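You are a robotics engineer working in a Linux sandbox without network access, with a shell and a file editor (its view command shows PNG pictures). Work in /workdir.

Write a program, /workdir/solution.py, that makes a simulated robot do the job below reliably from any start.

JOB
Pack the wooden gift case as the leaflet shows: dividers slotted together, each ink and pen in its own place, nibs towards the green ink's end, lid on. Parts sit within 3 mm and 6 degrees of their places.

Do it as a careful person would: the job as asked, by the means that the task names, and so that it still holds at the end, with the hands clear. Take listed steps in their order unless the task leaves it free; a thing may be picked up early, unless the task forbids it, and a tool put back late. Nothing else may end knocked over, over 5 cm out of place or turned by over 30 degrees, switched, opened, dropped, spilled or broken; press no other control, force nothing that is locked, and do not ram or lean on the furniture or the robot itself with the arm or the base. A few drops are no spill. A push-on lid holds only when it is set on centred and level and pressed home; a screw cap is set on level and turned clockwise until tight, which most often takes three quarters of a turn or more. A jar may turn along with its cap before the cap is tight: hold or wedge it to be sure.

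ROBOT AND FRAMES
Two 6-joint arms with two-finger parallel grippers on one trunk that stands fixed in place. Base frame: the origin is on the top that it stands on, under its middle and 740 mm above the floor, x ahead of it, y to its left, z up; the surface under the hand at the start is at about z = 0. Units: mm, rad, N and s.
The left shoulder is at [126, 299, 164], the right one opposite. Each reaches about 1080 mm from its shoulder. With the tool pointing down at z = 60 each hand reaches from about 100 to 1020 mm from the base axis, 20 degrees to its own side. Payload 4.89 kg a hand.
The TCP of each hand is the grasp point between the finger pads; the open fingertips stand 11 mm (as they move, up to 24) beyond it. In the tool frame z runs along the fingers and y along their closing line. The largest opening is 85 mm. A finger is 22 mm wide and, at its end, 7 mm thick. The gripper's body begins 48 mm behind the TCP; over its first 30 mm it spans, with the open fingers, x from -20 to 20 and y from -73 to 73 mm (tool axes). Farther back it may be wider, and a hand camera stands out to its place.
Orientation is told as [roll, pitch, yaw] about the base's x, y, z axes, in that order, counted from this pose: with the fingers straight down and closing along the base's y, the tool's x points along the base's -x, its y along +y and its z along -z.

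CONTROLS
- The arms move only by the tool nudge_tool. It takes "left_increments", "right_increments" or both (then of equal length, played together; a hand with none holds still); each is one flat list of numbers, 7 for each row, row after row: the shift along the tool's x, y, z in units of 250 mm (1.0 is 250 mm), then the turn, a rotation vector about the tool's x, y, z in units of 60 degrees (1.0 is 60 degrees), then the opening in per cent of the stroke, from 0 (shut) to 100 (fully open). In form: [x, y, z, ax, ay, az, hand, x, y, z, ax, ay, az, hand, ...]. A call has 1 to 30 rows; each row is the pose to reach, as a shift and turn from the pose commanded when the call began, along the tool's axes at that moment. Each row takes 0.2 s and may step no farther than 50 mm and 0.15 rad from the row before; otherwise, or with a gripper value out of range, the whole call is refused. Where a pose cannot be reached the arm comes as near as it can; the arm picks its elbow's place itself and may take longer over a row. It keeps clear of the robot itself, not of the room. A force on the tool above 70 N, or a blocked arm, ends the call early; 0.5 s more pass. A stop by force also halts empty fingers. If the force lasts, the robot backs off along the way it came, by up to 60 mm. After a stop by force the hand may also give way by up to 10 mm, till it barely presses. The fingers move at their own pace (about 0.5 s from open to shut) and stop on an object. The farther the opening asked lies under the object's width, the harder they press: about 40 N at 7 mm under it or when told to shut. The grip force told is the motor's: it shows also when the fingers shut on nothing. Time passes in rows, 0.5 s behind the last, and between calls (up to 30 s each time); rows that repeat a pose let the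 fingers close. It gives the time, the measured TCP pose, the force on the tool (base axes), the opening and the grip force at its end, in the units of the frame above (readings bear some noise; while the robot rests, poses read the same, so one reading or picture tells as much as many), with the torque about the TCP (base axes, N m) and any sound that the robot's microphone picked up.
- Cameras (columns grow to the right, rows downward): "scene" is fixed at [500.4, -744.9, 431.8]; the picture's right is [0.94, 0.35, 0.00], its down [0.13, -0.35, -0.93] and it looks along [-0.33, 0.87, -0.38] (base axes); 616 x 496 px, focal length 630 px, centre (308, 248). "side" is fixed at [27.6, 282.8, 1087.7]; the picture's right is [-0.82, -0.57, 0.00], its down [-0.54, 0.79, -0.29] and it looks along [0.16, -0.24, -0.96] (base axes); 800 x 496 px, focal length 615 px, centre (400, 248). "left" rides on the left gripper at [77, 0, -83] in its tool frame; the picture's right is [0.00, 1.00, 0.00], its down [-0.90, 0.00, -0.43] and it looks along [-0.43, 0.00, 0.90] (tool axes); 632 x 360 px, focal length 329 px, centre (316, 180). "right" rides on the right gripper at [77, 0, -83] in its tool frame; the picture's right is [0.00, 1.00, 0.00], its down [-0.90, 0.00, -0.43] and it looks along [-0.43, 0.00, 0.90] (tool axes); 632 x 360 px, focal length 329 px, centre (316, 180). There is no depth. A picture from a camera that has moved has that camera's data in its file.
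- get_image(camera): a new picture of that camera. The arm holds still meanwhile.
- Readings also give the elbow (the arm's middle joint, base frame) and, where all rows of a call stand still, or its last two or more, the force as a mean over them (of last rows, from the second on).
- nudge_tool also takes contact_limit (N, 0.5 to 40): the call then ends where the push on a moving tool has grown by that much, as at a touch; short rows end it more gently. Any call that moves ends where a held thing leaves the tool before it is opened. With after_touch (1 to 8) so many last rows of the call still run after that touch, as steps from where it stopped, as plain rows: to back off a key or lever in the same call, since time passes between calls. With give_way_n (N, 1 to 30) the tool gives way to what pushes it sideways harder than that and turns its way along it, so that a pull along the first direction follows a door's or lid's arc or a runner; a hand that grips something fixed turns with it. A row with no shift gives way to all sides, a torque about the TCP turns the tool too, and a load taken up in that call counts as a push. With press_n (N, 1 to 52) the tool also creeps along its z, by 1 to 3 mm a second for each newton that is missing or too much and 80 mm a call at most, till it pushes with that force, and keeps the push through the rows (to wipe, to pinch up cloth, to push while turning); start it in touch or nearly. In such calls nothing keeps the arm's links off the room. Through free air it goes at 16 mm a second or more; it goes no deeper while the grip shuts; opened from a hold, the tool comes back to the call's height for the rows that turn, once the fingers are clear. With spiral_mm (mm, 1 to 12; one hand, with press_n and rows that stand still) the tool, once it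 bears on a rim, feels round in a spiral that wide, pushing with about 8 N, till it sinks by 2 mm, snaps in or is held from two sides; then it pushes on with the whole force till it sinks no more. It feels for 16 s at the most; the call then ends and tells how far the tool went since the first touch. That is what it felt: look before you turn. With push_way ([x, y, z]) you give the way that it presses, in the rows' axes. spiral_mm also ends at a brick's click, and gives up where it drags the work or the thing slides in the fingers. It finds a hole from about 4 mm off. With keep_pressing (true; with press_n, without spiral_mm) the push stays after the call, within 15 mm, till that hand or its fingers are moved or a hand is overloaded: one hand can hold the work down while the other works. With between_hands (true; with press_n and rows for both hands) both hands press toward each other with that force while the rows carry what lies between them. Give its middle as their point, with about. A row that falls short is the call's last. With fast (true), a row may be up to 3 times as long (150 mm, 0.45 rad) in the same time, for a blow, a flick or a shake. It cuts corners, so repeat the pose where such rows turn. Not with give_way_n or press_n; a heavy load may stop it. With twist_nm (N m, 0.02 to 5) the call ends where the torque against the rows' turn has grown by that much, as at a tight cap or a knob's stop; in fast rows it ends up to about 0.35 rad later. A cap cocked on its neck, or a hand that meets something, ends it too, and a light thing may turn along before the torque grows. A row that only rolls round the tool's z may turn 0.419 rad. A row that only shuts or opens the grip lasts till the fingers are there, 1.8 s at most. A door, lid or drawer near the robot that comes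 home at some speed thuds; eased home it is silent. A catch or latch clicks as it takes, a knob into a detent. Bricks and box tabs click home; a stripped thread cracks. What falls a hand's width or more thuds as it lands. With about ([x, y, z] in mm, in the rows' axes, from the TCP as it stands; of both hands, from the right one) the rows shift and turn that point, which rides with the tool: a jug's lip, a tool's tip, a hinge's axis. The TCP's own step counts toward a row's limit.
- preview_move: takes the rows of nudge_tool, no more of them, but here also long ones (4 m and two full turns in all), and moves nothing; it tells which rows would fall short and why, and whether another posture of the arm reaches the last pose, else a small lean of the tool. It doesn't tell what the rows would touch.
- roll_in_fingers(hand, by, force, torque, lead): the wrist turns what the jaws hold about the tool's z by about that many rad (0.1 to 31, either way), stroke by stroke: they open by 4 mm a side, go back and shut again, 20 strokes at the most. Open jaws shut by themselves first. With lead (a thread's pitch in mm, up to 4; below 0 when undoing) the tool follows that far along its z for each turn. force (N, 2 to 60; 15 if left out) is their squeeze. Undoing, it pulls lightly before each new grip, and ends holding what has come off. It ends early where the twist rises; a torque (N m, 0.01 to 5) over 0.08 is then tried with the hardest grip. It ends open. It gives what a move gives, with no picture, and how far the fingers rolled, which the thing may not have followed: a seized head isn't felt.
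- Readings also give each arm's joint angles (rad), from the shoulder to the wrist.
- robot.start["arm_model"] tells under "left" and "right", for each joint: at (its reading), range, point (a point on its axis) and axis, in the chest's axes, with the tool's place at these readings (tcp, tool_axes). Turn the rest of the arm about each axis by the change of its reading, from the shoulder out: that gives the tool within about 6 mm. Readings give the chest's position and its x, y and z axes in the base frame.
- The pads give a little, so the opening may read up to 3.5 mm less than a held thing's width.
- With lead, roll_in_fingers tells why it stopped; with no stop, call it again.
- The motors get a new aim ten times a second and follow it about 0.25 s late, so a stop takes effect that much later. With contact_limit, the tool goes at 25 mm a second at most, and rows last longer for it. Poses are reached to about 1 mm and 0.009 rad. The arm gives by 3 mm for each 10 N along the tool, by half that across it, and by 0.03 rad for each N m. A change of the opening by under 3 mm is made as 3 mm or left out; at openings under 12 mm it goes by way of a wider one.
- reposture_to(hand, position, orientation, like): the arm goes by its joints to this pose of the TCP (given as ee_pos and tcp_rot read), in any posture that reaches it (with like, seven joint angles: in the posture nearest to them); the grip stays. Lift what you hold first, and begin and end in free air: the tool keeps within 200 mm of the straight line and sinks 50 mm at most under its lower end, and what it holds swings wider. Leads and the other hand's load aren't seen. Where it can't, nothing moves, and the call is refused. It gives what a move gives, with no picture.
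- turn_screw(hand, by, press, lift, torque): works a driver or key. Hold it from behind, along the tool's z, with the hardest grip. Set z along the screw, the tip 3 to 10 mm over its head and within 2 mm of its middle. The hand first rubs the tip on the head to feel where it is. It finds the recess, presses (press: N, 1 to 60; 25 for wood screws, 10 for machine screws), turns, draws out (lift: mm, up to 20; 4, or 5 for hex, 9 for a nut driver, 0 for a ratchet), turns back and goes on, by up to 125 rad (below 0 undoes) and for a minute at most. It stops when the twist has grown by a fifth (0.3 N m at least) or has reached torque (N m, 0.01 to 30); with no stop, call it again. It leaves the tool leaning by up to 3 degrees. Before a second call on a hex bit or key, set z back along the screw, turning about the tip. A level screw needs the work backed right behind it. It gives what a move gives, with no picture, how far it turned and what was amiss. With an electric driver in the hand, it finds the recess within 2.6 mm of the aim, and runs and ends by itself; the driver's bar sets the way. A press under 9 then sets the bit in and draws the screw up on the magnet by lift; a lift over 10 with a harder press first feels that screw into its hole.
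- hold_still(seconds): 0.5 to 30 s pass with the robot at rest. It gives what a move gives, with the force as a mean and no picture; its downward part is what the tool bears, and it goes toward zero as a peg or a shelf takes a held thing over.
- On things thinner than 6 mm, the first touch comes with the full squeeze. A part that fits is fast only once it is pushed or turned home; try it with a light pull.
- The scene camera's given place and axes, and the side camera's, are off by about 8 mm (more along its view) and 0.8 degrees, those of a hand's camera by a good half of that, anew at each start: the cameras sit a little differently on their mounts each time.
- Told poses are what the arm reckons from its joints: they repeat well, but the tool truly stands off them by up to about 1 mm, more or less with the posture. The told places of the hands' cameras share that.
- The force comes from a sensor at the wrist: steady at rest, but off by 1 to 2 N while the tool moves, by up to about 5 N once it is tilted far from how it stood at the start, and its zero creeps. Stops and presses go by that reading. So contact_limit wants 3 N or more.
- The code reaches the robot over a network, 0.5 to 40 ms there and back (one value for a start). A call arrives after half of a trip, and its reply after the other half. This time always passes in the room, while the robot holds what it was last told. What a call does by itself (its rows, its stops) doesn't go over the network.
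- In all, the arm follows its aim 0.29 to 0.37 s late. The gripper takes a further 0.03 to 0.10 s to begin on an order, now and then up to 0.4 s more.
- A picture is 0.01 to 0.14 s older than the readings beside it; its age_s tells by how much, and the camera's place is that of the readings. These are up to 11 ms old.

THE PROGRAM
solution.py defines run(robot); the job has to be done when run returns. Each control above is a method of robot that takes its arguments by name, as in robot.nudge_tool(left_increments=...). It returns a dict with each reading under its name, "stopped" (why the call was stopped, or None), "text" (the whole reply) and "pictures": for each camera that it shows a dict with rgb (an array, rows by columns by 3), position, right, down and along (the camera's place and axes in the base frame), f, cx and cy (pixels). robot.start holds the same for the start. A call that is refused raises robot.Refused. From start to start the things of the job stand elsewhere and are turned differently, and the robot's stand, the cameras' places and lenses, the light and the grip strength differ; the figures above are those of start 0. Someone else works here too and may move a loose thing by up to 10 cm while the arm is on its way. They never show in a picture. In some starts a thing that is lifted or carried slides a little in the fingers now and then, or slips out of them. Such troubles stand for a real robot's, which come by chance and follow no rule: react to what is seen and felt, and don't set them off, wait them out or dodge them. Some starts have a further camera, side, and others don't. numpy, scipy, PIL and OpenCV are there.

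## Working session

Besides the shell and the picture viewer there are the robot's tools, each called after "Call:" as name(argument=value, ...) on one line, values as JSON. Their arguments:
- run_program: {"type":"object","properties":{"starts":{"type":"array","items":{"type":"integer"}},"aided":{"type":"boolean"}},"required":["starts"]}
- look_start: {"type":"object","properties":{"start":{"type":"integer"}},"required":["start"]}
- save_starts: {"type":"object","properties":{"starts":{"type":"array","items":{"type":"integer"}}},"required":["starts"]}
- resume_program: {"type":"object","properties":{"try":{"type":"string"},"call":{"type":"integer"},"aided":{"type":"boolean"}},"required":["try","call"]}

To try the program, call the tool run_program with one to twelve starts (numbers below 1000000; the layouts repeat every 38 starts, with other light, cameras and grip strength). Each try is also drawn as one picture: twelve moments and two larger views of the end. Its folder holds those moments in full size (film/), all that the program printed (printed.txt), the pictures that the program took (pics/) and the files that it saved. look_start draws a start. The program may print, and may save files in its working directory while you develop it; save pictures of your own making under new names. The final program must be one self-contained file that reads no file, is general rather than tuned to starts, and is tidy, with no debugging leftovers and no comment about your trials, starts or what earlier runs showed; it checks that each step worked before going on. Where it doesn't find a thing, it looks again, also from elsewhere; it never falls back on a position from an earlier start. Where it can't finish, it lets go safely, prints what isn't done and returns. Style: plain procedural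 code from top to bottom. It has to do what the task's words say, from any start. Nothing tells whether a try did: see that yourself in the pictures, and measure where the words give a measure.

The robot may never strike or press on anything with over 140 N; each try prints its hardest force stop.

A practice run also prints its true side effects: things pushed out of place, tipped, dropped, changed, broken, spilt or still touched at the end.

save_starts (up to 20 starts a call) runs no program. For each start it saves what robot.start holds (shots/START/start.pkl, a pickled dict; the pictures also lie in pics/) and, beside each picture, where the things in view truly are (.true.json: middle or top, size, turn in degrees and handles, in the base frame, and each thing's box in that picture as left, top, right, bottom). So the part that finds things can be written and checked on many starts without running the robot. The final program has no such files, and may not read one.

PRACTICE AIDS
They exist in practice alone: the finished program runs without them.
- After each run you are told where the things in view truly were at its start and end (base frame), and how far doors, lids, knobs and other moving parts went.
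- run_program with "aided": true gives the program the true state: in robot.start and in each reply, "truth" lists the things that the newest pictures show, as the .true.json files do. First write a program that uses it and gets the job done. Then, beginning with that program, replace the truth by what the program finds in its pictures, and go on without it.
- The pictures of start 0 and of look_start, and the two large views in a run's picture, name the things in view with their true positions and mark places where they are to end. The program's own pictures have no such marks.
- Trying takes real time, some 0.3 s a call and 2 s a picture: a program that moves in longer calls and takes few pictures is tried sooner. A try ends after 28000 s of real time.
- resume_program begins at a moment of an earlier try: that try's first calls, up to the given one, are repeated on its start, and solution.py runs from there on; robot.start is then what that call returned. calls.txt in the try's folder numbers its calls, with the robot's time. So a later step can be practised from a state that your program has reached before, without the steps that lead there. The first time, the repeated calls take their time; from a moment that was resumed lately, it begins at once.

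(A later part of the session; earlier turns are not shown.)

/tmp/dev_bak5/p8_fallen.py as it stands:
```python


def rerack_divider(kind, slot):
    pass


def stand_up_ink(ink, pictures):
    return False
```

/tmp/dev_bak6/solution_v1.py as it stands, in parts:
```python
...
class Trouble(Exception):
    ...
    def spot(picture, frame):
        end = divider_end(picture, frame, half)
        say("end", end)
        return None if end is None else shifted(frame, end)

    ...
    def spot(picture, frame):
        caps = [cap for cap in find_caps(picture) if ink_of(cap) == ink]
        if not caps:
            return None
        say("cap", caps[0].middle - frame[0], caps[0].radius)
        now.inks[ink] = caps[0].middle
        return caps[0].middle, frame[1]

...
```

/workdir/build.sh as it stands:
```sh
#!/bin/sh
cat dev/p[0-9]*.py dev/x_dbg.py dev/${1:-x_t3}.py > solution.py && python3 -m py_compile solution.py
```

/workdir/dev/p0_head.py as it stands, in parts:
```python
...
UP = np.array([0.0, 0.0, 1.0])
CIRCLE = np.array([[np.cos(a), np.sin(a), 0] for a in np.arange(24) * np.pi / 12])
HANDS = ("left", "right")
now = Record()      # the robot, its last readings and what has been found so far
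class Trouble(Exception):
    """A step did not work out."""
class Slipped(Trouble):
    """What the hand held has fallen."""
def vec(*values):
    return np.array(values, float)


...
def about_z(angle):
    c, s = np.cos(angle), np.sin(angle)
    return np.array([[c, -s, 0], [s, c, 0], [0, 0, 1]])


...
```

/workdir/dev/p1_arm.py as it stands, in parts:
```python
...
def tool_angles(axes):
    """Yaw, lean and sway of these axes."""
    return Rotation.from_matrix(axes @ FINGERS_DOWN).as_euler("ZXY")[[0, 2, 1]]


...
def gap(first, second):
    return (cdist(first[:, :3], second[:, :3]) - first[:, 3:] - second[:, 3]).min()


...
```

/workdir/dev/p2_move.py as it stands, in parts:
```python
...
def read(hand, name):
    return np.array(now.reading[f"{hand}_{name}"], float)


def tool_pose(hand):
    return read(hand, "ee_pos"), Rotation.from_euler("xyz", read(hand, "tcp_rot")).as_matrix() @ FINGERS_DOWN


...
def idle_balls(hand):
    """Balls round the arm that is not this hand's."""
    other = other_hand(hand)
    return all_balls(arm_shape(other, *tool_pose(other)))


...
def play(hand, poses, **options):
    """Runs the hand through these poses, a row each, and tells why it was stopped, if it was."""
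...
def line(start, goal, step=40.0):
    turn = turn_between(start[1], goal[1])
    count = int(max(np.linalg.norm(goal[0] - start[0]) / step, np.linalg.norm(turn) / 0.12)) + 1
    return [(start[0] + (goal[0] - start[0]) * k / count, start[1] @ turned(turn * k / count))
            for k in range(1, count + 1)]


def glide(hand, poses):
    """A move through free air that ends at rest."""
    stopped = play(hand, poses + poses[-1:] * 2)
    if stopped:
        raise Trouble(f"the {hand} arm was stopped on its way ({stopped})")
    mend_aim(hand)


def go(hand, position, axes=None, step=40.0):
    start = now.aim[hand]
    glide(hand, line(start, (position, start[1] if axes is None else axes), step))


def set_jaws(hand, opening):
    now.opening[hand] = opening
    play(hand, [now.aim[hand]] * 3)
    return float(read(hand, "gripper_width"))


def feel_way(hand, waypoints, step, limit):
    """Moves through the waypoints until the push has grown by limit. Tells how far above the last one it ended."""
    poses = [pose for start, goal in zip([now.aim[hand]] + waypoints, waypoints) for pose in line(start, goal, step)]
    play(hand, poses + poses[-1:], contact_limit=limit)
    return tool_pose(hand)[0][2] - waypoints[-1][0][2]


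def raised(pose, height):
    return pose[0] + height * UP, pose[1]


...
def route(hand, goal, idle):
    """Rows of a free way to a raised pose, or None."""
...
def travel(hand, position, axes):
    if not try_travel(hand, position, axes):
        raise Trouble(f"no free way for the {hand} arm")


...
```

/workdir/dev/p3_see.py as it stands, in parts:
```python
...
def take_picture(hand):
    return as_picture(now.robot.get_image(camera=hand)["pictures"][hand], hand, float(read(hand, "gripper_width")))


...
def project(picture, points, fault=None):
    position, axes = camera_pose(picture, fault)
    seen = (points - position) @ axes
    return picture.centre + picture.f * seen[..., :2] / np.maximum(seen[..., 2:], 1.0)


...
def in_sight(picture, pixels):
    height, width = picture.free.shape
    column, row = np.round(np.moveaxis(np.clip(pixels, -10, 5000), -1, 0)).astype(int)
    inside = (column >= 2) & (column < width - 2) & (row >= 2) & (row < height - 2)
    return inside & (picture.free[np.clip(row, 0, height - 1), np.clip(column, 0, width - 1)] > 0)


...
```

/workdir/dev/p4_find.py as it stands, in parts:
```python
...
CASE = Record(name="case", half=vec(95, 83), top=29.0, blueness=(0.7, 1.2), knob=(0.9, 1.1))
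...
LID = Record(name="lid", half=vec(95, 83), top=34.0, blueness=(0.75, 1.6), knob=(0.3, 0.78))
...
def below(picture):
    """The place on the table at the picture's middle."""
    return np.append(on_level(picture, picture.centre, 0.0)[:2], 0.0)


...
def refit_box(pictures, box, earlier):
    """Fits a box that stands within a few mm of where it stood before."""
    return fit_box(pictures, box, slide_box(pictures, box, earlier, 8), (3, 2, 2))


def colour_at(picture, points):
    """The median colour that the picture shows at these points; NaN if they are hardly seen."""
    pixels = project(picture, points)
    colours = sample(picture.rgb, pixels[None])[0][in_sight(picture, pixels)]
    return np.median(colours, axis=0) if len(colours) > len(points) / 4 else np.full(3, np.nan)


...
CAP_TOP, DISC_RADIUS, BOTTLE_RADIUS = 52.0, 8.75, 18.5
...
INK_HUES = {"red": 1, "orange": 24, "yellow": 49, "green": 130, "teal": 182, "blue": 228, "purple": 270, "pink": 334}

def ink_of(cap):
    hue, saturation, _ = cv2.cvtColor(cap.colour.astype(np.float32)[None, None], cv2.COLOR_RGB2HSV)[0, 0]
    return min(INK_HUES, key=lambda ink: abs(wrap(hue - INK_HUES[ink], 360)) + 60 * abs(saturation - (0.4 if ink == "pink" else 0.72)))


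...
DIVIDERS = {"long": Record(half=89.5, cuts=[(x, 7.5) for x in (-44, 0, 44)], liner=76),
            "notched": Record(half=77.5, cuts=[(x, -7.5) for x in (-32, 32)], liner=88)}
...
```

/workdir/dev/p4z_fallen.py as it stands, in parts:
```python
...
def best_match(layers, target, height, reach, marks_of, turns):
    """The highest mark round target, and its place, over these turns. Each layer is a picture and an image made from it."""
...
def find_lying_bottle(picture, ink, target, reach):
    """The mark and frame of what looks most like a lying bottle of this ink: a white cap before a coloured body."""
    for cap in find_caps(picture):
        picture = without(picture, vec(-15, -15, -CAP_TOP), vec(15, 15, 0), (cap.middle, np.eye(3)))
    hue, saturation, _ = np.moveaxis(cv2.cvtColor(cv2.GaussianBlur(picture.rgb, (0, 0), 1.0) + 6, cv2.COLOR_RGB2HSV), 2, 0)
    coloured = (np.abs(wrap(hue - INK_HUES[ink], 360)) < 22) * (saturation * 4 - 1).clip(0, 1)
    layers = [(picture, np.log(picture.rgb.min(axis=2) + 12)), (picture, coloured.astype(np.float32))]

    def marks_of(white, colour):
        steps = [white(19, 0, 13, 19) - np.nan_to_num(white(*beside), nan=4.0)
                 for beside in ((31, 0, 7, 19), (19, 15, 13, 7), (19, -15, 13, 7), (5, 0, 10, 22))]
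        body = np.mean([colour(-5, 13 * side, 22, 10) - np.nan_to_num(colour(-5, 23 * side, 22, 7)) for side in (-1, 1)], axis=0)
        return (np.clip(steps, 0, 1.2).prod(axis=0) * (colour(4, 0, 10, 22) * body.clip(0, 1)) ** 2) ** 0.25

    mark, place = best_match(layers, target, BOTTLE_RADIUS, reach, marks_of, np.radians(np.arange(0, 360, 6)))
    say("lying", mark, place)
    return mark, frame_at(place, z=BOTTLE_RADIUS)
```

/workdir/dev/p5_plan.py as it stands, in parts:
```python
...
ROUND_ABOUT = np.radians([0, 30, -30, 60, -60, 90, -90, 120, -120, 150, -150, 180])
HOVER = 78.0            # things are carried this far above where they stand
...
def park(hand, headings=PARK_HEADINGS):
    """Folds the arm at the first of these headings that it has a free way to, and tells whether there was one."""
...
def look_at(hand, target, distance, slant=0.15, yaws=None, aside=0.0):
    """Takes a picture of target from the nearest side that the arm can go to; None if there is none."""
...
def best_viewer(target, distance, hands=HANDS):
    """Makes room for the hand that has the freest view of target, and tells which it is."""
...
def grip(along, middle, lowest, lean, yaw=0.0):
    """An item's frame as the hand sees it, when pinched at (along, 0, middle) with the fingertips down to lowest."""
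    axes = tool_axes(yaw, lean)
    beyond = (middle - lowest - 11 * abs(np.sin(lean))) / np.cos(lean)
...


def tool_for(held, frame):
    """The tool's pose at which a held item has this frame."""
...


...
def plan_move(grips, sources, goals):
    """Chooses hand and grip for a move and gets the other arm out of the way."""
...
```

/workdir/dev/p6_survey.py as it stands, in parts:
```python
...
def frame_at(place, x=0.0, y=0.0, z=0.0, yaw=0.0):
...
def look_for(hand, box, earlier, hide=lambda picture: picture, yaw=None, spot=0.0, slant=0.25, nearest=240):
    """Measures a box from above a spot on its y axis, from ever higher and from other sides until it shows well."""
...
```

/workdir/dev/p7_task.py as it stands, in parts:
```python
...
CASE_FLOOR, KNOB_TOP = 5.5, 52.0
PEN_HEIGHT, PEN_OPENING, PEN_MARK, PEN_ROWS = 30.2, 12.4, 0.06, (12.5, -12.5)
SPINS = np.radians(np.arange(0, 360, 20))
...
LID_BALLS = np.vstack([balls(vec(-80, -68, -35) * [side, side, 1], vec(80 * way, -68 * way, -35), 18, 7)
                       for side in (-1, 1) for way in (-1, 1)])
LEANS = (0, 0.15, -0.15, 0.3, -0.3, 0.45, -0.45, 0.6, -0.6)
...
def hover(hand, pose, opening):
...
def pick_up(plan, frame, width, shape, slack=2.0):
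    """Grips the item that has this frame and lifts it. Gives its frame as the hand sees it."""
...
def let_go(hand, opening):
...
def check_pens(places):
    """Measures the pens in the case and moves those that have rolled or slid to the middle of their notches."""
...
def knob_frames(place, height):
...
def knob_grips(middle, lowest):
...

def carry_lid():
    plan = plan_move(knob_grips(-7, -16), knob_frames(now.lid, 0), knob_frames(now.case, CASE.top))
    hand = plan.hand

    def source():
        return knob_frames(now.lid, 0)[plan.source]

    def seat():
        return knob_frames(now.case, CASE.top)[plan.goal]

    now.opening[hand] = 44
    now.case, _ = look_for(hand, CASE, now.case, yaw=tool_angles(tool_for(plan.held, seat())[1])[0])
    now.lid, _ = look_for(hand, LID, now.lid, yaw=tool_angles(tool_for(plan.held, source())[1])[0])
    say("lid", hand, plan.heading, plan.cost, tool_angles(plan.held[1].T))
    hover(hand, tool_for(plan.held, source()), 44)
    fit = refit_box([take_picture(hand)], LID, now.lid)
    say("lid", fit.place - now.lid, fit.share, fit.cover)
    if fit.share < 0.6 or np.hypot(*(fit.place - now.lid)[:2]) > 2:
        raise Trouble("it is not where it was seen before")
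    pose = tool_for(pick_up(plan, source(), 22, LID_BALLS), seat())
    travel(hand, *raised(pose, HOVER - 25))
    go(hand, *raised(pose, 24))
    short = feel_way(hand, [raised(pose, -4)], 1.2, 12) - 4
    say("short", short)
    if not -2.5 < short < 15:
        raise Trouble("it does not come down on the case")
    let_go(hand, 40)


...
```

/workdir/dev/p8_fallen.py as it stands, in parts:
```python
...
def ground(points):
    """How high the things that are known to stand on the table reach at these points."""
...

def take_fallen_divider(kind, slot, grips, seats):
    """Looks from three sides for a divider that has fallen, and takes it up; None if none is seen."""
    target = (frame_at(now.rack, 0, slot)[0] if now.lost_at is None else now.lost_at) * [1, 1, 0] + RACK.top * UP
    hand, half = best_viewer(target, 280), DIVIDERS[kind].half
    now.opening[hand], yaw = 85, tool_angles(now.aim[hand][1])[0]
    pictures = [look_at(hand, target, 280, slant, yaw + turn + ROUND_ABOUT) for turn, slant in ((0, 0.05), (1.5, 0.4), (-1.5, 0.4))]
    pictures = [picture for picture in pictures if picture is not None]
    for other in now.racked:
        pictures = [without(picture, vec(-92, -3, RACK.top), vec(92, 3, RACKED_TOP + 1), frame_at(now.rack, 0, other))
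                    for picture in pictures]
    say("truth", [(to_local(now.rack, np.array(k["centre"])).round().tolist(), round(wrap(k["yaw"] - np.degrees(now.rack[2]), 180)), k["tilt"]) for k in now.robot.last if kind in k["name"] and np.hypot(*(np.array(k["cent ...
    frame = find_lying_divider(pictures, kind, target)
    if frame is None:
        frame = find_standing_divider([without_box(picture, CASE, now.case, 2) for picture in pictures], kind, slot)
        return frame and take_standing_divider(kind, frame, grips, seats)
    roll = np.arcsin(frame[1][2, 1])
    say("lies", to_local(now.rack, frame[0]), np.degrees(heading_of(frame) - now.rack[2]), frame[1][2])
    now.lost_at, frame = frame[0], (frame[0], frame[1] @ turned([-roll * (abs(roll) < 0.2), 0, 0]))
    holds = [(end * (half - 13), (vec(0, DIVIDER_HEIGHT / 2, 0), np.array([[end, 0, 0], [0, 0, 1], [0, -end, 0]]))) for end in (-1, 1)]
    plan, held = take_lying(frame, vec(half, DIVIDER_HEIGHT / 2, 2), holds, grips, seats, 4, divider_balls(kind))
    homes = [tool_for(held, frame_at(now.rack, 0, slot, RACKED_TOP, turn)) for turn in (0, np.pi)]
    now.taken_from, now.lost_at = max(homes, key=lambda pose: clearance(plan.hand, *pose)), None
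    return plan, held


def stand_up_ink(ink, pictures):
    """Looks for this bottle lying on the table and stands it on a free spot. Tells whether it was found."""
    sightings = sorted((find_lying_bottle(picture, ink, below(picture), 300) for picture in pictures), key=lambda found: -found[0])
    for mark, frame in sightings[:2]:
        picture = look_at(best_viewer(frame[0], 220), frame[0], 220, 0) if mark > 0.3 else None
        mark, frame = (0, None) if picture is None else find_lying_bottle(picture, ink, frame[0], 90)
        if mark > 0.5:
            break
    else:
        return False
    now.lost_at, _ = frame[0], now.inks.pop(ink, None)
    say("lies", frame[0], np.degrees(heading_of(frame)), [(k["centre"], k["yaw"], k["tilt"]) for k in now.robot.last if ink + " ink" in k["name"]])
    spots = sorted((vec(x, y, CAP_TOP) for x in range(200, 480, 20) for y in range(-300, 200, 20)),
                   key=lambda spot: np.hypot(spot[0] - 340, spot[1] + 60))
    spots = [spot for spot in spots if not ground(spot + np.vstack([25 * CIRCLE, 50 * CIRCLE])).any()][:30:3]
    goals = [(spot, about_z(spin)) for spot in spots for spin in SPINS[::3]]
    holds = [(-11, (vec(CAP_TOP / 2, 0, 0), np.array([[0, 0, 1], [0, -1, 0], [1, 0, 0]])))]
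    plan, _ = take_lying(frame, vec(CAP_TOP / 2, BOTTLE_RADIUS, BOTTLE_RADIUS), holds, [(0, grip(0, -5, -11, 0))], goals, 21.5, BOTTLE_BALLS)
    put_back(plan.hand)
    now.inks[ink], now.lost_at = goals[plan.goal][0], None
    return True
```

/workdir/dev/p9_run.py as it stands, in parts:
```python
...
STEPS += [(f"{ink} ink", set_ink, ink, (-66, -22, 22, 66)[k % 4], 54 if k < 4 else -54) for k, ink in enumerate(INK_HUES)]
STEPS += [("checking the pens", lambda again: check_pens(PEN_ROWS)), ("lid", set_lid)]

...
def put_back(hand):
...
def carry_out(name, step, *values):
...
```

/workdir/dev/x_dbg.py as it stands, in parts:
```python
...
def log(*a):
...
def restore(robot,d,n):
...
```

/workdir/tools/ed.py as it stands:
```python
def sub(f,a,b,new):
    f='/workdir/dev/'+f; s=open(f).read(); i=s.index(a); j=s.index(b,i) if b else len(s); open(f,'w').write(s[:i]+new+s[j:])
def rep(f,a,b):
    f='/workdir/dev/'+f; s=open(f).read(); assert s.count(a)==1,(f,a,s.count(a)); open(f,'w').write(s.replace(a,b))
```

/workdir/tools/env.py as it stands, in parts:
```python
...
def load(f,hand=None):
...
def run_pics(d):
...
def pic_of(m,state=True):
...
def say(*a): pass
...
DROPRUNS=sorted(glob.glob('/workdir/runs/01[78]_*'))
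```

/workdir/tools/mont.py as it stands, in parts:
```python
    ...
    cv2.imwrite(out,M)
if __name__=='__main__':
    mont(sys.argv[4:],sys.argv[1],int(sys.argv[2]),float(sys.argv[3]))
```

```bash
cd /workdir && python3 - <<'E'
exec(open('/workdir/tools/ed.py').read())
sub('p7_task.py','def carry_lid():',None,'''def work_in(hand):
    """Presses lightly on the lid while it circles and twists a little, so that it drops over the liner."""
    position, axes = now.aim[hand]
    poses = [(position + min(3, 0.5 * (k + 1), 0.7 * (21 - k)) * vec(np.cos(0.9 * k), np.sin(0.9 * k), 0),
              about_z(0.03 * np.sin(0.6 * k)) @ axes) for k in range(22)]
    play(hand, poses, press_n=8)
    now.aim[hand] = tool_pose(hand)


def carry_lid():
    plan = plan_move(knob_grips(-7, -16), knob_frames(now.lid, 0), knob_frames(now.case, CASE.top))
    hand = plan.hand

    def source():
        return knob_frames(now.lid, 0)[plan.source]

    def seat():
        return knob_frames(now.case, CASE.top)[plan.goal]

    now.opening[hand] = 44
    now.case, _ = look_for(hand, CASE, now.case, yaw=tool_angles(tool_for(plan.held, seat())[1])[0])
    now.lid, picture = look_for(hand, LID, now.lid, yaw=tool_angles(tool_for(plan.held, source())[1])[0])
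    now.knob = Record(hand=hand, colour=colour_at(picture, source()[0] + 6 * CIRCLE))
    say("lid", hand, plan.heading, plan.cost, tool_angles(plan.held[1].T))
    hover(hand, tool_for(plan.held, source()), 44)
    fit = refit_box([take_picture(hand)], LID, now.lid)
    say("lid", fit.place - now.lid, fit.share, fit.cover)
    if fit.share < 0.6 or np.hypot(*(fit.place - now.lid)[:2]) > 2:
        raise Trouble("it is not where it was seen before")
    pose = tool_for(pick_up(plan, source(), 22, LID_BALLS), seat())
    travel(hand, *raised(pose, HOVER - 25))
    go(hand, *raised(pose, 24))
    short = feel_way(hand, [raised(pose, -4)], 1.2, 12) - 4
    say("short", short)
    if not -2.5 < short < 15:
        raise Trouble("it does not come down on the case")
    if short > 1:
        work_in(hand)
    now.lost_at = seat()[0]     # should it prove to sit badly, it is fetched from there
    let_go(hand, 40)


def set_lid(again):
    """Carries the lid to the case and presses it home with the shut fingertips, which also tells how high it sits."""
    if again and now.lost_at is not None:
        fetch_lid()
    check_pens(PEN_ROWS)
    carry_lid()
    seats = knob_frames(now.case, CASE.top)
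    plan = plan_move(knob_grips(0, 0), seats, seats)
    pose = tool_for(plan.held, seats[plan.source])
    hover(plan.hand, pose, 0)
    go(plan.hand, *raised(pose, 16))
    short = feel_way(plan.hand, [raised(pose, -12)], 1.2, 20) - 12
    say("press", short, read(plan.hand, "force"))
    let_go(plan.hand, 0)
    if not -4 < short <= 2.3:
        raise Trouble("it does not sit level on the case")
''')
rep('p9_run.py','STEPS += [("checking the pens", lambda again: check_pens(PEN_ROWS)), ("lid", set_lid)]','STEPS += [("lid", set_lid)]')
rep('p4z_fallen.py','(saturation * 4 - 1).clip(0, 1)','(2.5 * saturation / saturation_of(ink) - 0.8).clip(0, 1)')
rep('p4_find.py','''def ink_of(cap):''','''def saturation_of(ink):
    return 0.4 if ink == "pink" else 0.72


def ink_of(cap):''')
rep('p4_find.py','(0.4 if ink == "pink" else 0.72)))','saturation_of(ink)))')
open('/workdir/dev/p4z_fallen.py','a').write('''

def find_knob(pictures, colour, target):
    """A mark and the middle of the lid's knob, at any height: a patch of its colour that all pictures see at one spot."""
    def likeness(picture):
        tint = np.log((cv2.GaussianBlur(picture.rgb, (0, 0), 1.0) + 6) / (colour + 6))
        return np.exp(-tint.var(axis=2) / 0.004).astype(np.float32)

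    def marks_of(*views):
        return np.mean([np.nan_to_num(patch(0, 0, 22, 22) - np.mean([patch(*(20 * way[:2]), 10, 10) for way in CIRCLE[::3]], axis=0))
                        for patch in views], axis=0)

    layers = [(picture, likeness(picture)) for picture in pictures]
    mark, place, height = max(((*best_match(layers, target, height, 200, marks_of, [0]), height) for height in range(36, 112, 2)),
                              key=lambda found: found[0])
    say("knob", float(mark), place, height)
    return mark, vec(place[0], place[1], height)
''')
rep('p8_fallen.py','''def take_fallen_divider(kind, slot, grips, seats):''','''def three_views(target, hands=HANDS):
    hand = best_viewer(target, 280, hands)
    now.opening[hand], yaw = 85, tool_angles(now.aim[hand][1])[0]
    pictures = [look_at(hand, target, 280, slant, yaw + turn + ROUND_ABOUT) for turn, slant in ((0, 0.05), (1.5, 0.4), (-1.5, 0.4))]
    if pictures.count(None) > 1:
        raise Trouble("the place where it fell cannot be looked at")
    return [picture for picture in pictures if picture is not None]


def free_spots(radius, near):
    """Places on the table, in both hands' reach, that have this much room round them; the nearest come first."""
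    spots = sorted((vec(x, y, 0) for x in range(200, 500, 20) for y in range(-400, 200, 20)), key=lambda spot: np.hypot(*(spot - near)[:2]))
    return [spot for spot in spots if not ground(spot + np.vstack([share * radius * CIRCLE for share in (0.3, 0.65, 1)])).any()
            and gap(np.append(spot, radius)[None], now.tall_things) > 0]


def take_fallen_divider(kind, slot, grips, seats):''')
sub('p8_fallen.py','    hand, half = best_viewer(target, 280), DIVIDERS[kind].half','    for other in now.racked:','''    pictures, half = three_views(target), DIVIDERS[kind].half
''')
sub('p8_fallen.py','    spots = sorted((vec(x, y, CAP_TOP)','    holds = [(-11','''    goals = [(spot + CAP_TOP * UP, about_z(spin)) for spot in free_spots(50, vec(340, -60, 0))[:30:3] for spin in SPINS[::3]]
''')
open('/workdir/dev/p8_fallen.py','a').write('''

def fetch_lid():
    """Takes the lid by its knob from wherever it lies, even aslant, and lays it on a free part of the table."""
    target = now.lost_at * [1, 1, 0] + KNOB_TOP * UP
    mark, middle = find_knob(three_views(target, [now.knob.hand]), now.knob.colour, target)
    if mark < 0.3:
        raise Trouble("its knob is not seen")
    home, now.lid = now.lid, vec(-900, 0, 0)
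    places = [vec(spot[0], spot[1], home[2]) for spot in free_spots(140, home)[:12:4]] or [home]
    sources = [(middle + 9 * UP, about_z(spin)) for spin in SPINS]
    goals = [frame_at(place, z=KNOB_TOP, yaw=spin) for place in places for spin in SPINS[::2]]
    now.lid = home
    plan = plan_move([(10 * abs(lean), grip(0, -7, -14, lean)) for lean in LEANS[:5]], sources, goals)
    hover(plan.hand, tool_for(plan.held, sources[plan.source]), 44)
    held = pick_up(plan, sources[plan.source], 22, LID_BALLS, slack=7)
    now.lid, now.lost_at, now.taken_from = np.append(goals[plan.goal][0][:2], home[2]), None, tool_for(held, goals[plan.goal])
    put_back(plan.hand)
''')
E
cat /tmp/tb.py
```

```text
exec(open('/workdir/tools/env.py').read())
import time
sets=[(d,t,ms) for d,t,ms in drops('set_ink',DROPRUNS)]
M=run_pics('/workdir/runs/021_start33'); ms=[m for m in M if any('green' in t['name'] and t['centre'][2]<22 for t in m.truth)]
sets.append(('021_33',"dropped set_ink ('green',",ms[:8]))
for d,t,ms in sets:
    ink=t.split("'")[1]
    for m in ms:
        tr=[k for k in m.truth if ink+' ink' in k['name']]
        p=pic_of(m); t0=time.time(); f=find_lying_bottle(p,ink,below(p),260)
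        k=tr[0] if tr else None
        vis=k is not None and in_sight(p,project(p,np.array(k['centre'])))
        print(d[-10:],ink,m.n,'vis' if vis else '-',k and (k['centre'],k['tilt'],k['yaw']),'mark %.2f'%now.mk,None if f is None or k is None else ((f[0]-k['centre'])@f[1]).round(1),None if f is None else round(np.degrees(np.arctan2(f[1][1,0],f[1][0,0]))),'%.1fs'%(time.time()-t0))
```

```bash
cd /workdir && python3 - <<'E'
exec(open('/workdir/tools/ed.py').read())
sub('p8_fallen.py','    home, now.lid = now.lid, vec(-900',None,'''    now.lid = vec(-900, 0, 0)       # it no longer takes up its first place
    sources = [(middle + 9 * UP, about_z(spin)) for spin in SPINS]
    goals = [(spot + KNOB_TOP * UP, about_z(spin)) for spot in free_spots(140, middle)[:40:8] for spin in SPINS[::2]]
    plan = plan_move([(10 * abs(lean), grip(0, -7, -14, lean)) for lean in LEANS[:5]], sources, goals)
    hover(plan.hand, tool_for(plan.held, sources[plan.source]), 44)
    held = pick_up(plan, sources[plan.source], 22, LID_BALLS, slack=7)
    now.lid, now.lost_at, now.taken_from = goals[plan.goal][0] * [1, 1, 0], None, tool_for(held, goals[plan.goal])
    put_back(plan.hand)
    now.lid, _ = look_for(plan.hand, LID, now.lid)
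''')
sub('p8_fallen.py','    return [spot for spot in spots if not ground','\n\ndef take_fallen','''    spots = [spot for spot in spots if not ground(spot + np.vstack([share * radius * CIRCLE for share in (0.3, 0.65, 1)])).any()
             and gap(np.append(spot, radius)[None], now.tall_things) > 0]
    if not spots:
        raise Trouble("there is no free spot to put it")
    return spots
''')
E
cat > /tmp/tb.py <<'E'
exec(open('/workdir/tools/env.py').read())
from multiprocessing import Pool
def one(a):
    d,i,ink=a; m=run_pics(d)[i]; p=pic_of(m)
    k=[k for k in m.truth if ink+' ink' in k['name']][0]
    vis=in_sight(p,project(p,np.array(k['centre'])))
    mark,f=find_lying_bottle(p,ink,below(p),260)
    other=list(INK_HUES)[(list(INK_HUES).index(ink)+(1 if i%2 else -1))%8]
    m2,f2=find_lying_bottle(p,other,below(p),260)
    return f"{d[-11:]} {ink} {m.n} h{p.position[2]:.0f} {'vis' if vis else '-'} m{mark:.2f} d{np.linalg.norm((f[0]-k['centre'])[:2]):.0f} | {other} {m2:.2f} d{np.linalg.norm((f2[0]-k['centre'])[:2]):.0f}"
if __name__=='__main__':
    C=[]
    for d in DROPRUNS+['/workdir/runs/021_start33','/workdir/runs/029_start59']+sorted(glob.glob('/workdir/runs/025_*')):
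        seen={}
        for i,m in enumerate(run_pics(d)):
            for k in m.truth or []:
                if 'ink bottle' in k['name'] and k['centre'][2]<22 and ('ink' in m.tag):
                    ink=k['name'].split()[1]; seen[ink]=seen.get(ink,0)+1
                    if seen[ink]<=(9 if '59' in d else 2): C.append((d,i,ink))
    with Pool(2) as p: print('\n'.join(p.map(one,C)))
E
OMP_NUM_THREADS=1 timeout 550 python3 /tmp/tb.py > /tmp/tb.out; cut -c5- /tmp/tb.out | paste - -
```

```text
start11 orange 303 h272 vis m0.81 d2 | red 0.63 d3	start11 orange 306 h252 vis m0.89 d2 | yellow 0.83 d182
start15 red 264 h272 vis m0.81 d0 | pink 0.24 d3	start15 red 267 h252 vis m0.85 d5 | orange 0.18 d192
start15 green 314 h272 vis m0.73 d3 | teal 0.02 d183	start15 green 317 h252 vis m0.63 d1 | yellow 0.22 d228
start16 red 283 h272 vis m0.69 d2 | orange 0.51 d101	start16 red 287 h252 vis m0.53 d9 | pink 0.09 d7
start17 red 240 h272 vis m0.66 d2 | pink 0.03 d13	start17 red 243 h252 vis m0.74 d4 | orange 0.20 d4
_start6 orange 260 h272 vis m0.75 d2 | red 0.41 d2	_start6 orange 263 h252 vis m0.68 d3 | yellow 0.13 d22
start33 green 481 h261 - m0.03 d34 | teal 0.00 d29	start33 green 484 h297 vis m0.60 d4 | yellow 0.28 d293
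start59 pink 546 h262 - m0.04 d283 | purple 0.03 d301	start59 pink 549 h297 vis m0.76 d2 | red 0.17 d166
start59 pink 552 h239 vis m0.86 d1 | purple 0.00 d220	start59 pink 555 h297 vis m0.76 d1 | red 0.16 d167
start59 pink 558 h239 vis m0.84 d0 | purple 0.00 d221	start59 pink 563 h431 - m0.00 d773 | red 0.00 d773
start59 pink 566 h430 - m0.00 d586 | purple 0.00 d586	start59 pink 569 h431 vis m0.02 d34 | red 0.00 d593
start59 pink 572 h430 vis m0.71 d2 | purple 0.00 d318	start11 yellow 737 h262 - m0.36 d333 | orange 0.42 d333
start11 yellow 740 h296 vis m0.34 d309 | green 0.03 d243	start11 green 811 h261 vis m0.24 d11 | teal 0.00 d51
start11 green 814 h297 vis m0.65 d3 | yellow 0.33 d334	start15 red 708 h262 - m0.20 d520 | orange 0.33 d517
start15 red 711 h297 vis m0.86 d3 | pink 0.13 d26	start15 orange 834 h262 - m0.35 d708 | red 0.21 d712
start15 orange 837 h296 - m0.02 d189 | yellow 0.02 d189	
```

```bash
cd /workdir && python3 - <<'E'
exec(open('/workdir/tools/ed.py').read())
rep('p8_fallen.py','if mark > 0.3 else None','if mark > 0.2 else None')
rep('p8_fallen.py','        if mark > 0.5:','        if mark > 0.45:')
E
cat > dev/x_r.py <<'E'
_travel=travel; FR=[0.62,0.8,0.93,1.0,0.3,0.72]; rng=np.random.default_rng(3)
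def travel(hand,P,R):
    if now.load[hand] is not None and FR and np.hypot(*(P-now.case)[:2])<10 and np.hypot(*(now.aim[hand][0]-P)[:2])>50:
        f=FR.pop(0); poses=route(hand,(P,R),idle_balls(hand)); L=np.array([np.linalg.norm(q[0]-P) for q in poses])
        poses=[q for a,b in zip([now.aim[hand]]+poses,poses) for q in line(a,b,10)]
        k=int(np.argmin([abs(np.hypot(*(q[0]-P)[:2])-(1-f)*300) for q in poses]))
        glide(hand,poses[:k+1][::-1][::2][::-1] if 0 else poses[:k+1]); 
        if f==1.0: go(hand,P+vec(5,3,0),about_z(0.1)@R)
        now.load[hand]=None; set_jaws(hand,40); now.lost_at=now.aim[hand][0]; say('dropped at',now.lost_at,now.case)
        raise Slipped('DROPPED on purpose')
    _travel(hand,P,R)
def run(robot):
    robot,m=restore(robot,'029_start40',NN)
    now.load=dict.fromkeys(HANDS)
    ok=carry_out('lid',set_lid); say('END',ok)
    for hand in HANDS: park(hand)
E
python3 - <<'E'
import pickle,sys
sys.path.insert(0,'/workdir/tools')
M=pickle.load(open('/workdir/runs/029_start40/meta.pk','rb'))
print([(m['n'],m['tag']) for m in M if 515<m['n']<546])
E
```

```text
[(517, 'set_ink'), (523, 'set_ink'), (526, '<lambda>'), (530, '<lambda>'), (533, 'set_lid'), (536, 'set_lid'), (539, 'set_lid')]
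```

```bash
cd /workdir && sed -i 's/NN)/530)/' dev/x_r.py && ./build.sh x_r
```

```text
(no output)
```

Call:
resume_program(try="029_start40", call=530, aided=true)

```text
start 40: the program ran to its end; ended at 1313 s after 343 calls; force stops 0; side effects: none; picture: runs/031_start40/film.png
truly, at the start (base frame, mm): wooden gift case middle [300.0, 142.0, 18.0], turned 92.0 degrees; long divider middle [315.0, 350.0, 19.0], turned -90.0 degrees; long divider middle [355.0, 350.0, 19.0], turned -90.0 degrees; notched divider middle [195.0, 350.0, 19.0], turned -90.0 degrees; notched divider middle [235.0, 350.0, 19.0], turned -90.0 degrees; notched divider middle [275.0, 350.0, 19.0], turned -90.0 degrees; small red ink bottle middle [172.0, -19.0, 26.0], turned 157.0 degrees; small orange ink bottle middle [144.0, -292.0, 26.0], turned -21.0 degrees; small yellow ink bottle middle [274.0, -386.0, 26.0], turned 59.0 degrees; small green ink bottle middle [421.0, -22.0, 26.0], turned -167.0 degrees; small teal ink bottle middle [165.0, -141.0, 26.0], turned -6.0 degrees; small blue ink bottle middle [53.0, 85.0, 26.0], turned 7.0 degrees; small purple ink bottle middle [323.0, -22.0, 26.0], turned -46.0 degrees; small pink ink bottle middle [152.0, 111.0, 26.0], turned 13.0 degrees; blue gift pen middle [418.0, 390.0, 23.0], turned -90.0 degrees; red gift pen middle [462.0, 390.0, 23.0], turned -90.0 degrees
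truly, at the end (base frame, mm): wooden gift case middle [296.0, 144.0, 18.0], turned 91.0 degrees; long divider middle [328.0, 145.0, 20.0], turned 91.0 degrees; long divider middle [265.0, 144.0, 20.0], turned 91.0 degrees; notched divider middle [297.0, 100.0, 20.0], turned 0.0 degrees; notched divider middle [296.0, 188.0, 20.0], turned -179.0 degrees; notched divider middle [296.0, 144.0, 20.0], turned 1.0 degrees; small red ink bottle middle [246.0, 79.0, 31.0], turned 166.0 degrees; small orange ink bottle middle [244.0, 122.0, 31.0], turned 50.0 degrees; small yellow ink bottle middle [242.0, 166.0, 31.0], turned -70.0 degrees; small green ink bottle middle [242.0, 210.0, 31.0], turned -156.0 degrees; small teal ink bottle middle [351.0, 79.0, 31.0], turned 25.0 degrees; small blue ink bottle middle [351.0, 123.0, 31.0], turned 77.0 degrees; small purple ink bottle middle [350.0, 167.0, 31.0], turned -35.0 degrees; small pink ink bottle middle [350.0, 210.0, 31.0], turned 44.0 degrees; blue gift pen middle [284.0, 143.0, 30.0], turned 99.0 degrees; red gift pen middle [309.0, 143.0, 30.0], turned 91.0 degrees
lid: it slipped out of the fingers
lid: DROPPED on purpose
lid: DROPPED on purpose
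lid: DROPPED on purpose
lid: DROPPED on purpose
lid: DROPPED on purpose
lid: it slipped out of the fingers
```

```bash
cd /workdir && cut -c1-200 runs/031_start40/log.txt
```

```text
PREVIEW 531 every row is in reach
[537 834s] pens [(0.105, [-0.9, 12.5]), (0.121, [-0.5, -12.9])] [[-1.6, 13.6, 30.0], [-0.9, -12.4, 30.0]]
[543 842s] lid left 0.5 0.15 [-0.  0.  0.]
[546 843s] lid [ 0.67  0.06 -0.  ] 1.0 0.58
  #552 l p[339.5 -63.  139. ] F[ 0.6 -1.1 -0.2] M[0.17 0.04 0.  ] w0.0 g22.8 stopped in row 17 (left hand): the held thing left the tool; the commanded pose is now the 
[552 855s] TROUBLE lid it slipped out of the fingers
[552 855s] STEP lid
[561 865s] knob 0.53 [329. -75.   0.] 46
[584 898s] pens [(0.098, [-0.9, 12.5]), (0.119, [-0.5, -12.9])] [[-1.7, 13.7, 30.0], [-1.0, -12.3, 30.0]]
[590 906s] lid left 0.5 0.15 [-0.  0.  0.]
[593 908s] lid [-0.16 -0.16  0.  ] 1.0 0.59
[601 924s] dropped at [312.52  87.13 140.7 ] [296.83 144.43   1.59]
[601 924s] TROUBLE lid DROPPED on purpose
[601 924s] STEP lid
[611 936s] knob 0.64 [326.02  70.63   0.  ] 74
[633 968s] pens [(0.097, [-0.9, 12.5]), (0.119, [-0.5, -12.9])] [[-1.6, 12.6, 30.0], [-0.9, -12.4, 30.0]]
[639 975s] lid left 0.5 0.15 [-0.  0.  0.]
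[642 976s] lid [0.16 0.18 0.  ] 1.0 0.59
[650 993s] dropped at [302.77 127.36 141.43] [296.41 144.68   1.58]
[650 993s] TROUBLE lid DROPPED on purpose
[650 993s] STEP lid
[660 1005s] knob 0.69 [314.77 110.86   0.  ] 86
[682 1038s] pens [(0.1, [-0.5, 12.1]), (0.116, [-0.5, -12.9])] [[-1.6, 12.5, 30.0], [-0.9, -12.5, 30.0]]
[688 1044s] lid left 0.5 0.15 [-0.  0.  0.]
[691 1046s] lid [0.31 0.34 0.  ] 1.0 0.59
[700 1064s] dropped at [301.71 147.17 142.47] [296.65 144.49   1.59]
[700 1064s] TROUBLE lid DROPPED on purpose
[700 1064s] STEP lid
[710 1076s] knob 0.53 [300.21 147.17   0.  ] 78
[732 1110s] pens [(0.097, [-0.9, 12.1]), (0.113, [-0.9, -13.3])] [[-1.5, 12.6, 30.0], [-0.9, -12.4, 30.0]]
[738 1116s] lid left 0.5 0.15 [-0.  0.  0.]
[741 1118s] lid [-0.06  0.74 -0.  ] 1.0 0.58
[748 1129s] dropped at [306.69 -65.36 138.44] [296.54 144.63   1.58]
[748 1129s] TROUBLE lid DROPPED on purpose
[748 1129s] STEP lid
[758 1141s] knob 0.58 [308.19 -65.36   0.  ] 42
[780 1173s] pens [(0.096, [-0.9, 12.1]), (0.111, [-0.9, -13.3])] [[-1.5, 12.8, 30.0], [-0.9, -12.2, 30.0]]
[786 1179s] lid left 0.5 0.15 [-0.  0.  0.]
[789 1181s] lid [-0.03  0.51 -0.  ] 1.0 0.58
[796 1196s] dropped at [326.56  67.   140.67] [296.47 144.49   1.58]
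[796 1196s] TROUBLE lid DROPPED on purpose
[796 1196s] STEP lid
[806 1207s] knob 0.49 [334.06  58.     0.  ] 84
  #812 l p[333.9  58.2 181.2] F[ 0.  -0.3 -1.1] M[ 0.05 -0.04 -0.02] w0.0 g23.2 stopped in row 10 (left hand): the held thing left the tool; the commanded pose is now the 
[812 1221s] TROUBLE lid it slipped out of the fingers
[812 1221s] STEP lid
[822 1233s] knob 0.44 [332.4  53.7   0. ] 76
[844 1265s] pens [(0.098, [-0.5, 12.1]), (0.115, [-0.9, -13.3])] [[-1.5, 12.6, 30.0], [-0.8, -12.5, 30.0]]
[850 1271s] lid left 0.5 0.15 [-0.  0.  0.]
[853 1273s] lid [-0.02  0.92 -0.  ] 1.0 0.58
[862 1291s] short 0.1
[868 1304s] press 0.7 [-0.1  0.1  0.2]
[870 1307s] END True
```

```bash
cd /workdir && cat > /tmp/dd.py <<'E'
import glob,re,pickle,numpy as np,os
for d in sorted(glob.glob('/workdir/runs/0[0-3][0-9]_start*')):
    if not os.path.exists(d+'/log.txt') or not os.path.exists(d+'/meta.pk'): continue
    L=open(d+'/log.txt').read().split('\n'); M=None
    for i,l in enumerate(L):
        m=re.match(r'  #(\d+) (.) p\[(.*?)\].*row (\d+).*held thing left',l)
        if m:
            if M is None: M=pickle.load(open(d+'/meta.pk','rb'))
            n=int(m.group(1)); P=np.array(m.group(3).split(),float)
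            nx=[x for x in M if x['n']>n]
            tf=nx[0]['state'].get('taken_from') if nx else None
            case=nx[0]['state'].get('case') if nx else None
            print(os.path.basename(d),n,'row',m.group(4),'z',P[2],'from pick',None if tf is None else (round(np.hypot(*(P-tf[0])[:2])),round(P[2]-tf[0][2])),'to case',None if case is None else round(np.hypot(*(P-case)[:2])),L[i+1][10:50])
E
python3 /tmp/dd.py; grep -h SLID runs/029_*/log.txt | cut -c1-100 | head -30
```

```text
011_start5 188 row 6 z 51.8 from pick None to case 378  TROUBLE the left arm was stopped on its
011_start5 355 row 4 z 145.8 from pick None to case 254  TROUBLE the right arm was stopped on it
015_start10 445 row 8 z 124.2 from pick (0, 60) to case 329  TROUBLE it slipped out of the fingers
015_start9 200 row 9 z 118.5 from pick (0, 78) to case 289  TROUBLE it slipped out of the fingers
017_start3 233 row 10 z 118.2 from pick (0, 78) to case 278 2 left hand would fall short: row 12, 13
018_start15 335 row 7 z 104.0 from pick (0, 44) to case 431 
018_start16 200 row 8 z 99.1 from pick (0, 61) to case 268  DROP long divider  [51.  7. 14.] 90 -90
021_start2 102 row 8 z 111.8 from pick (1, 74) to case 198  TROUBLE long divider 1 it slipped out o
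021_start3 112 row 9 z 115.3 from pick (0, 77) to case 232  TROUBLE long divider 1 it slipped out o
021_start33 476 row 8 z 141.0 from pick (75, 79) to case 291  TROUBLE green ink it slipped out of the
025_start15 705 row 9 z 140.3 from pick (0, 78) to case 373 ] TROUBLE red ink it slipped out of the 
028_start16 102 row 9 z 116.0 from pick (0, 78) to case 252  TROUBLE long divider 1 it slipped out o
028_start4 271 row 10 z 115.8 from pick (1, 78) to case 231  TROUBLE notched divider 1 it slipped ou
029_start40 545 row 7 z 140.1 from pick (212, 80) to case 130  TROUBLE lid it slipped out of the finge
029_start59 229 row 10 z 119.1 from pick (1, 79) to case 235  TROUBLE notched divider 3 it slipped ou
029_start59 541 row 10 z 140.0 from pick (0, 78) to case 266  TROUBLE pink ink it slipped out of the 
029_start63 448 row 10 z 140.6 from pick (1, 79) to case 252  TROUBLE blue ink it slipped out of the 
031_start40 552 row 17 z 139.0 from pick (130, 79) to case 212  TROUBLE lid it slipped out of the finge
031_start40 812 row 10 z 181.2 from pick (0, 78) to case 94 ] TROUBLE lid it slipped out of the fing
  SLID #158 notched divider [0.3 0.5 2.5] tilt 1 z 119 w 4.1
  SLID #227 notched divider [-1.6 -0.2  2.2] tilt 1 z 102 w 4.1
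  SLID #189 notched divider [1.8 1.1 0.1] tilt 0 z 91 w 3.9
  SLID #145 long divider [ 0.1 -0.6 -3.6] tilt 8 z 48 w 4.1
  SLID #150 long divider [-0.3  0.3  2.6] tilt 0 z 88 w 4.1
  SLID #198 notched divider [ 0.4 -0.3  3.4] tilt 1 z 119 w 4.0
  SLID #410 small green ink bottle [ 0.2 -0.2  4.8] tilt 0 z 140 w 21.4
  SLID #437 small teal ink bottle [-0.1 -0.   2.1] tilt 1 z 145 w 21.4
  SLID #117 long divider [ 0.3  0.8 -3.2] tilt 8 z 47 w 4.0
  SLID #121 long divider [-1.4 -0.1  1.8] tilt 0 z 67 w 4.0
  SLID #175 notched divider [-0.3  0.7  1.9] tilt 0 z 98 w 4.0
  SLID #229 notched divider [ 43.6 -15.3  71.2] tilt 90 z 119 w 0.0
  SLID #230 notched divider [2.8 0.1 5.2] tilt 90 z 125 w 0.0
  SLID #232 notched divider [220.3 491.9 198.7] tilt 0 z 319 w 0.0
  SLID #233 notched divider [-1.9  1.7 -1. ] tilt 0 z 319 w 0.0
  SLID #541 small pink ink bottle [10.1 53.2 84.5] tilt 90 z 140 w 0.0
  SLID #162 notched divider [-0.5  0.2  2.2] tilt 0 z 98 w 3.9
  SLID #187 notched divider [-0.4 -0.3  4.5] tilt 1 z 119 w 3.9
  SLID #160 notched divider [-0.6  0.3  2.1] tilt 0 z 99 w 3.9
  SLID #448 small blue ink bottle [46.4 33.1 85.4] tilt 91 z 141 w 0.0
  SLID #450 small blue ink bottle [211.8  44.5  78.7] tilt 90 z 165 w 0.0
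  SLID #453 small blue ink bottle [-262.8  -44.4  -17.1] tilt 90 z 195 w 0.0
  SLID #456 small blue ink bottle [-12.3 -36.2 -66.8] tilt 90 z 130 w 0.0
  SLID #213 notched divider [-0.4  1.8  1.1] tilt 0 z 120 w 4.0
  SLID #467 small pink ink bottle [-2.   0.1 -0.2] tilt 1 z 146 w 21.6
  SLID #101 long divider [ 0.2 -0.4 14.1] tilt 2 z 116 w 4.0
  SLID #410 small green ink bottle [-1.8 -1.  -0. ] tilt 0 z 111 w 21.7
```

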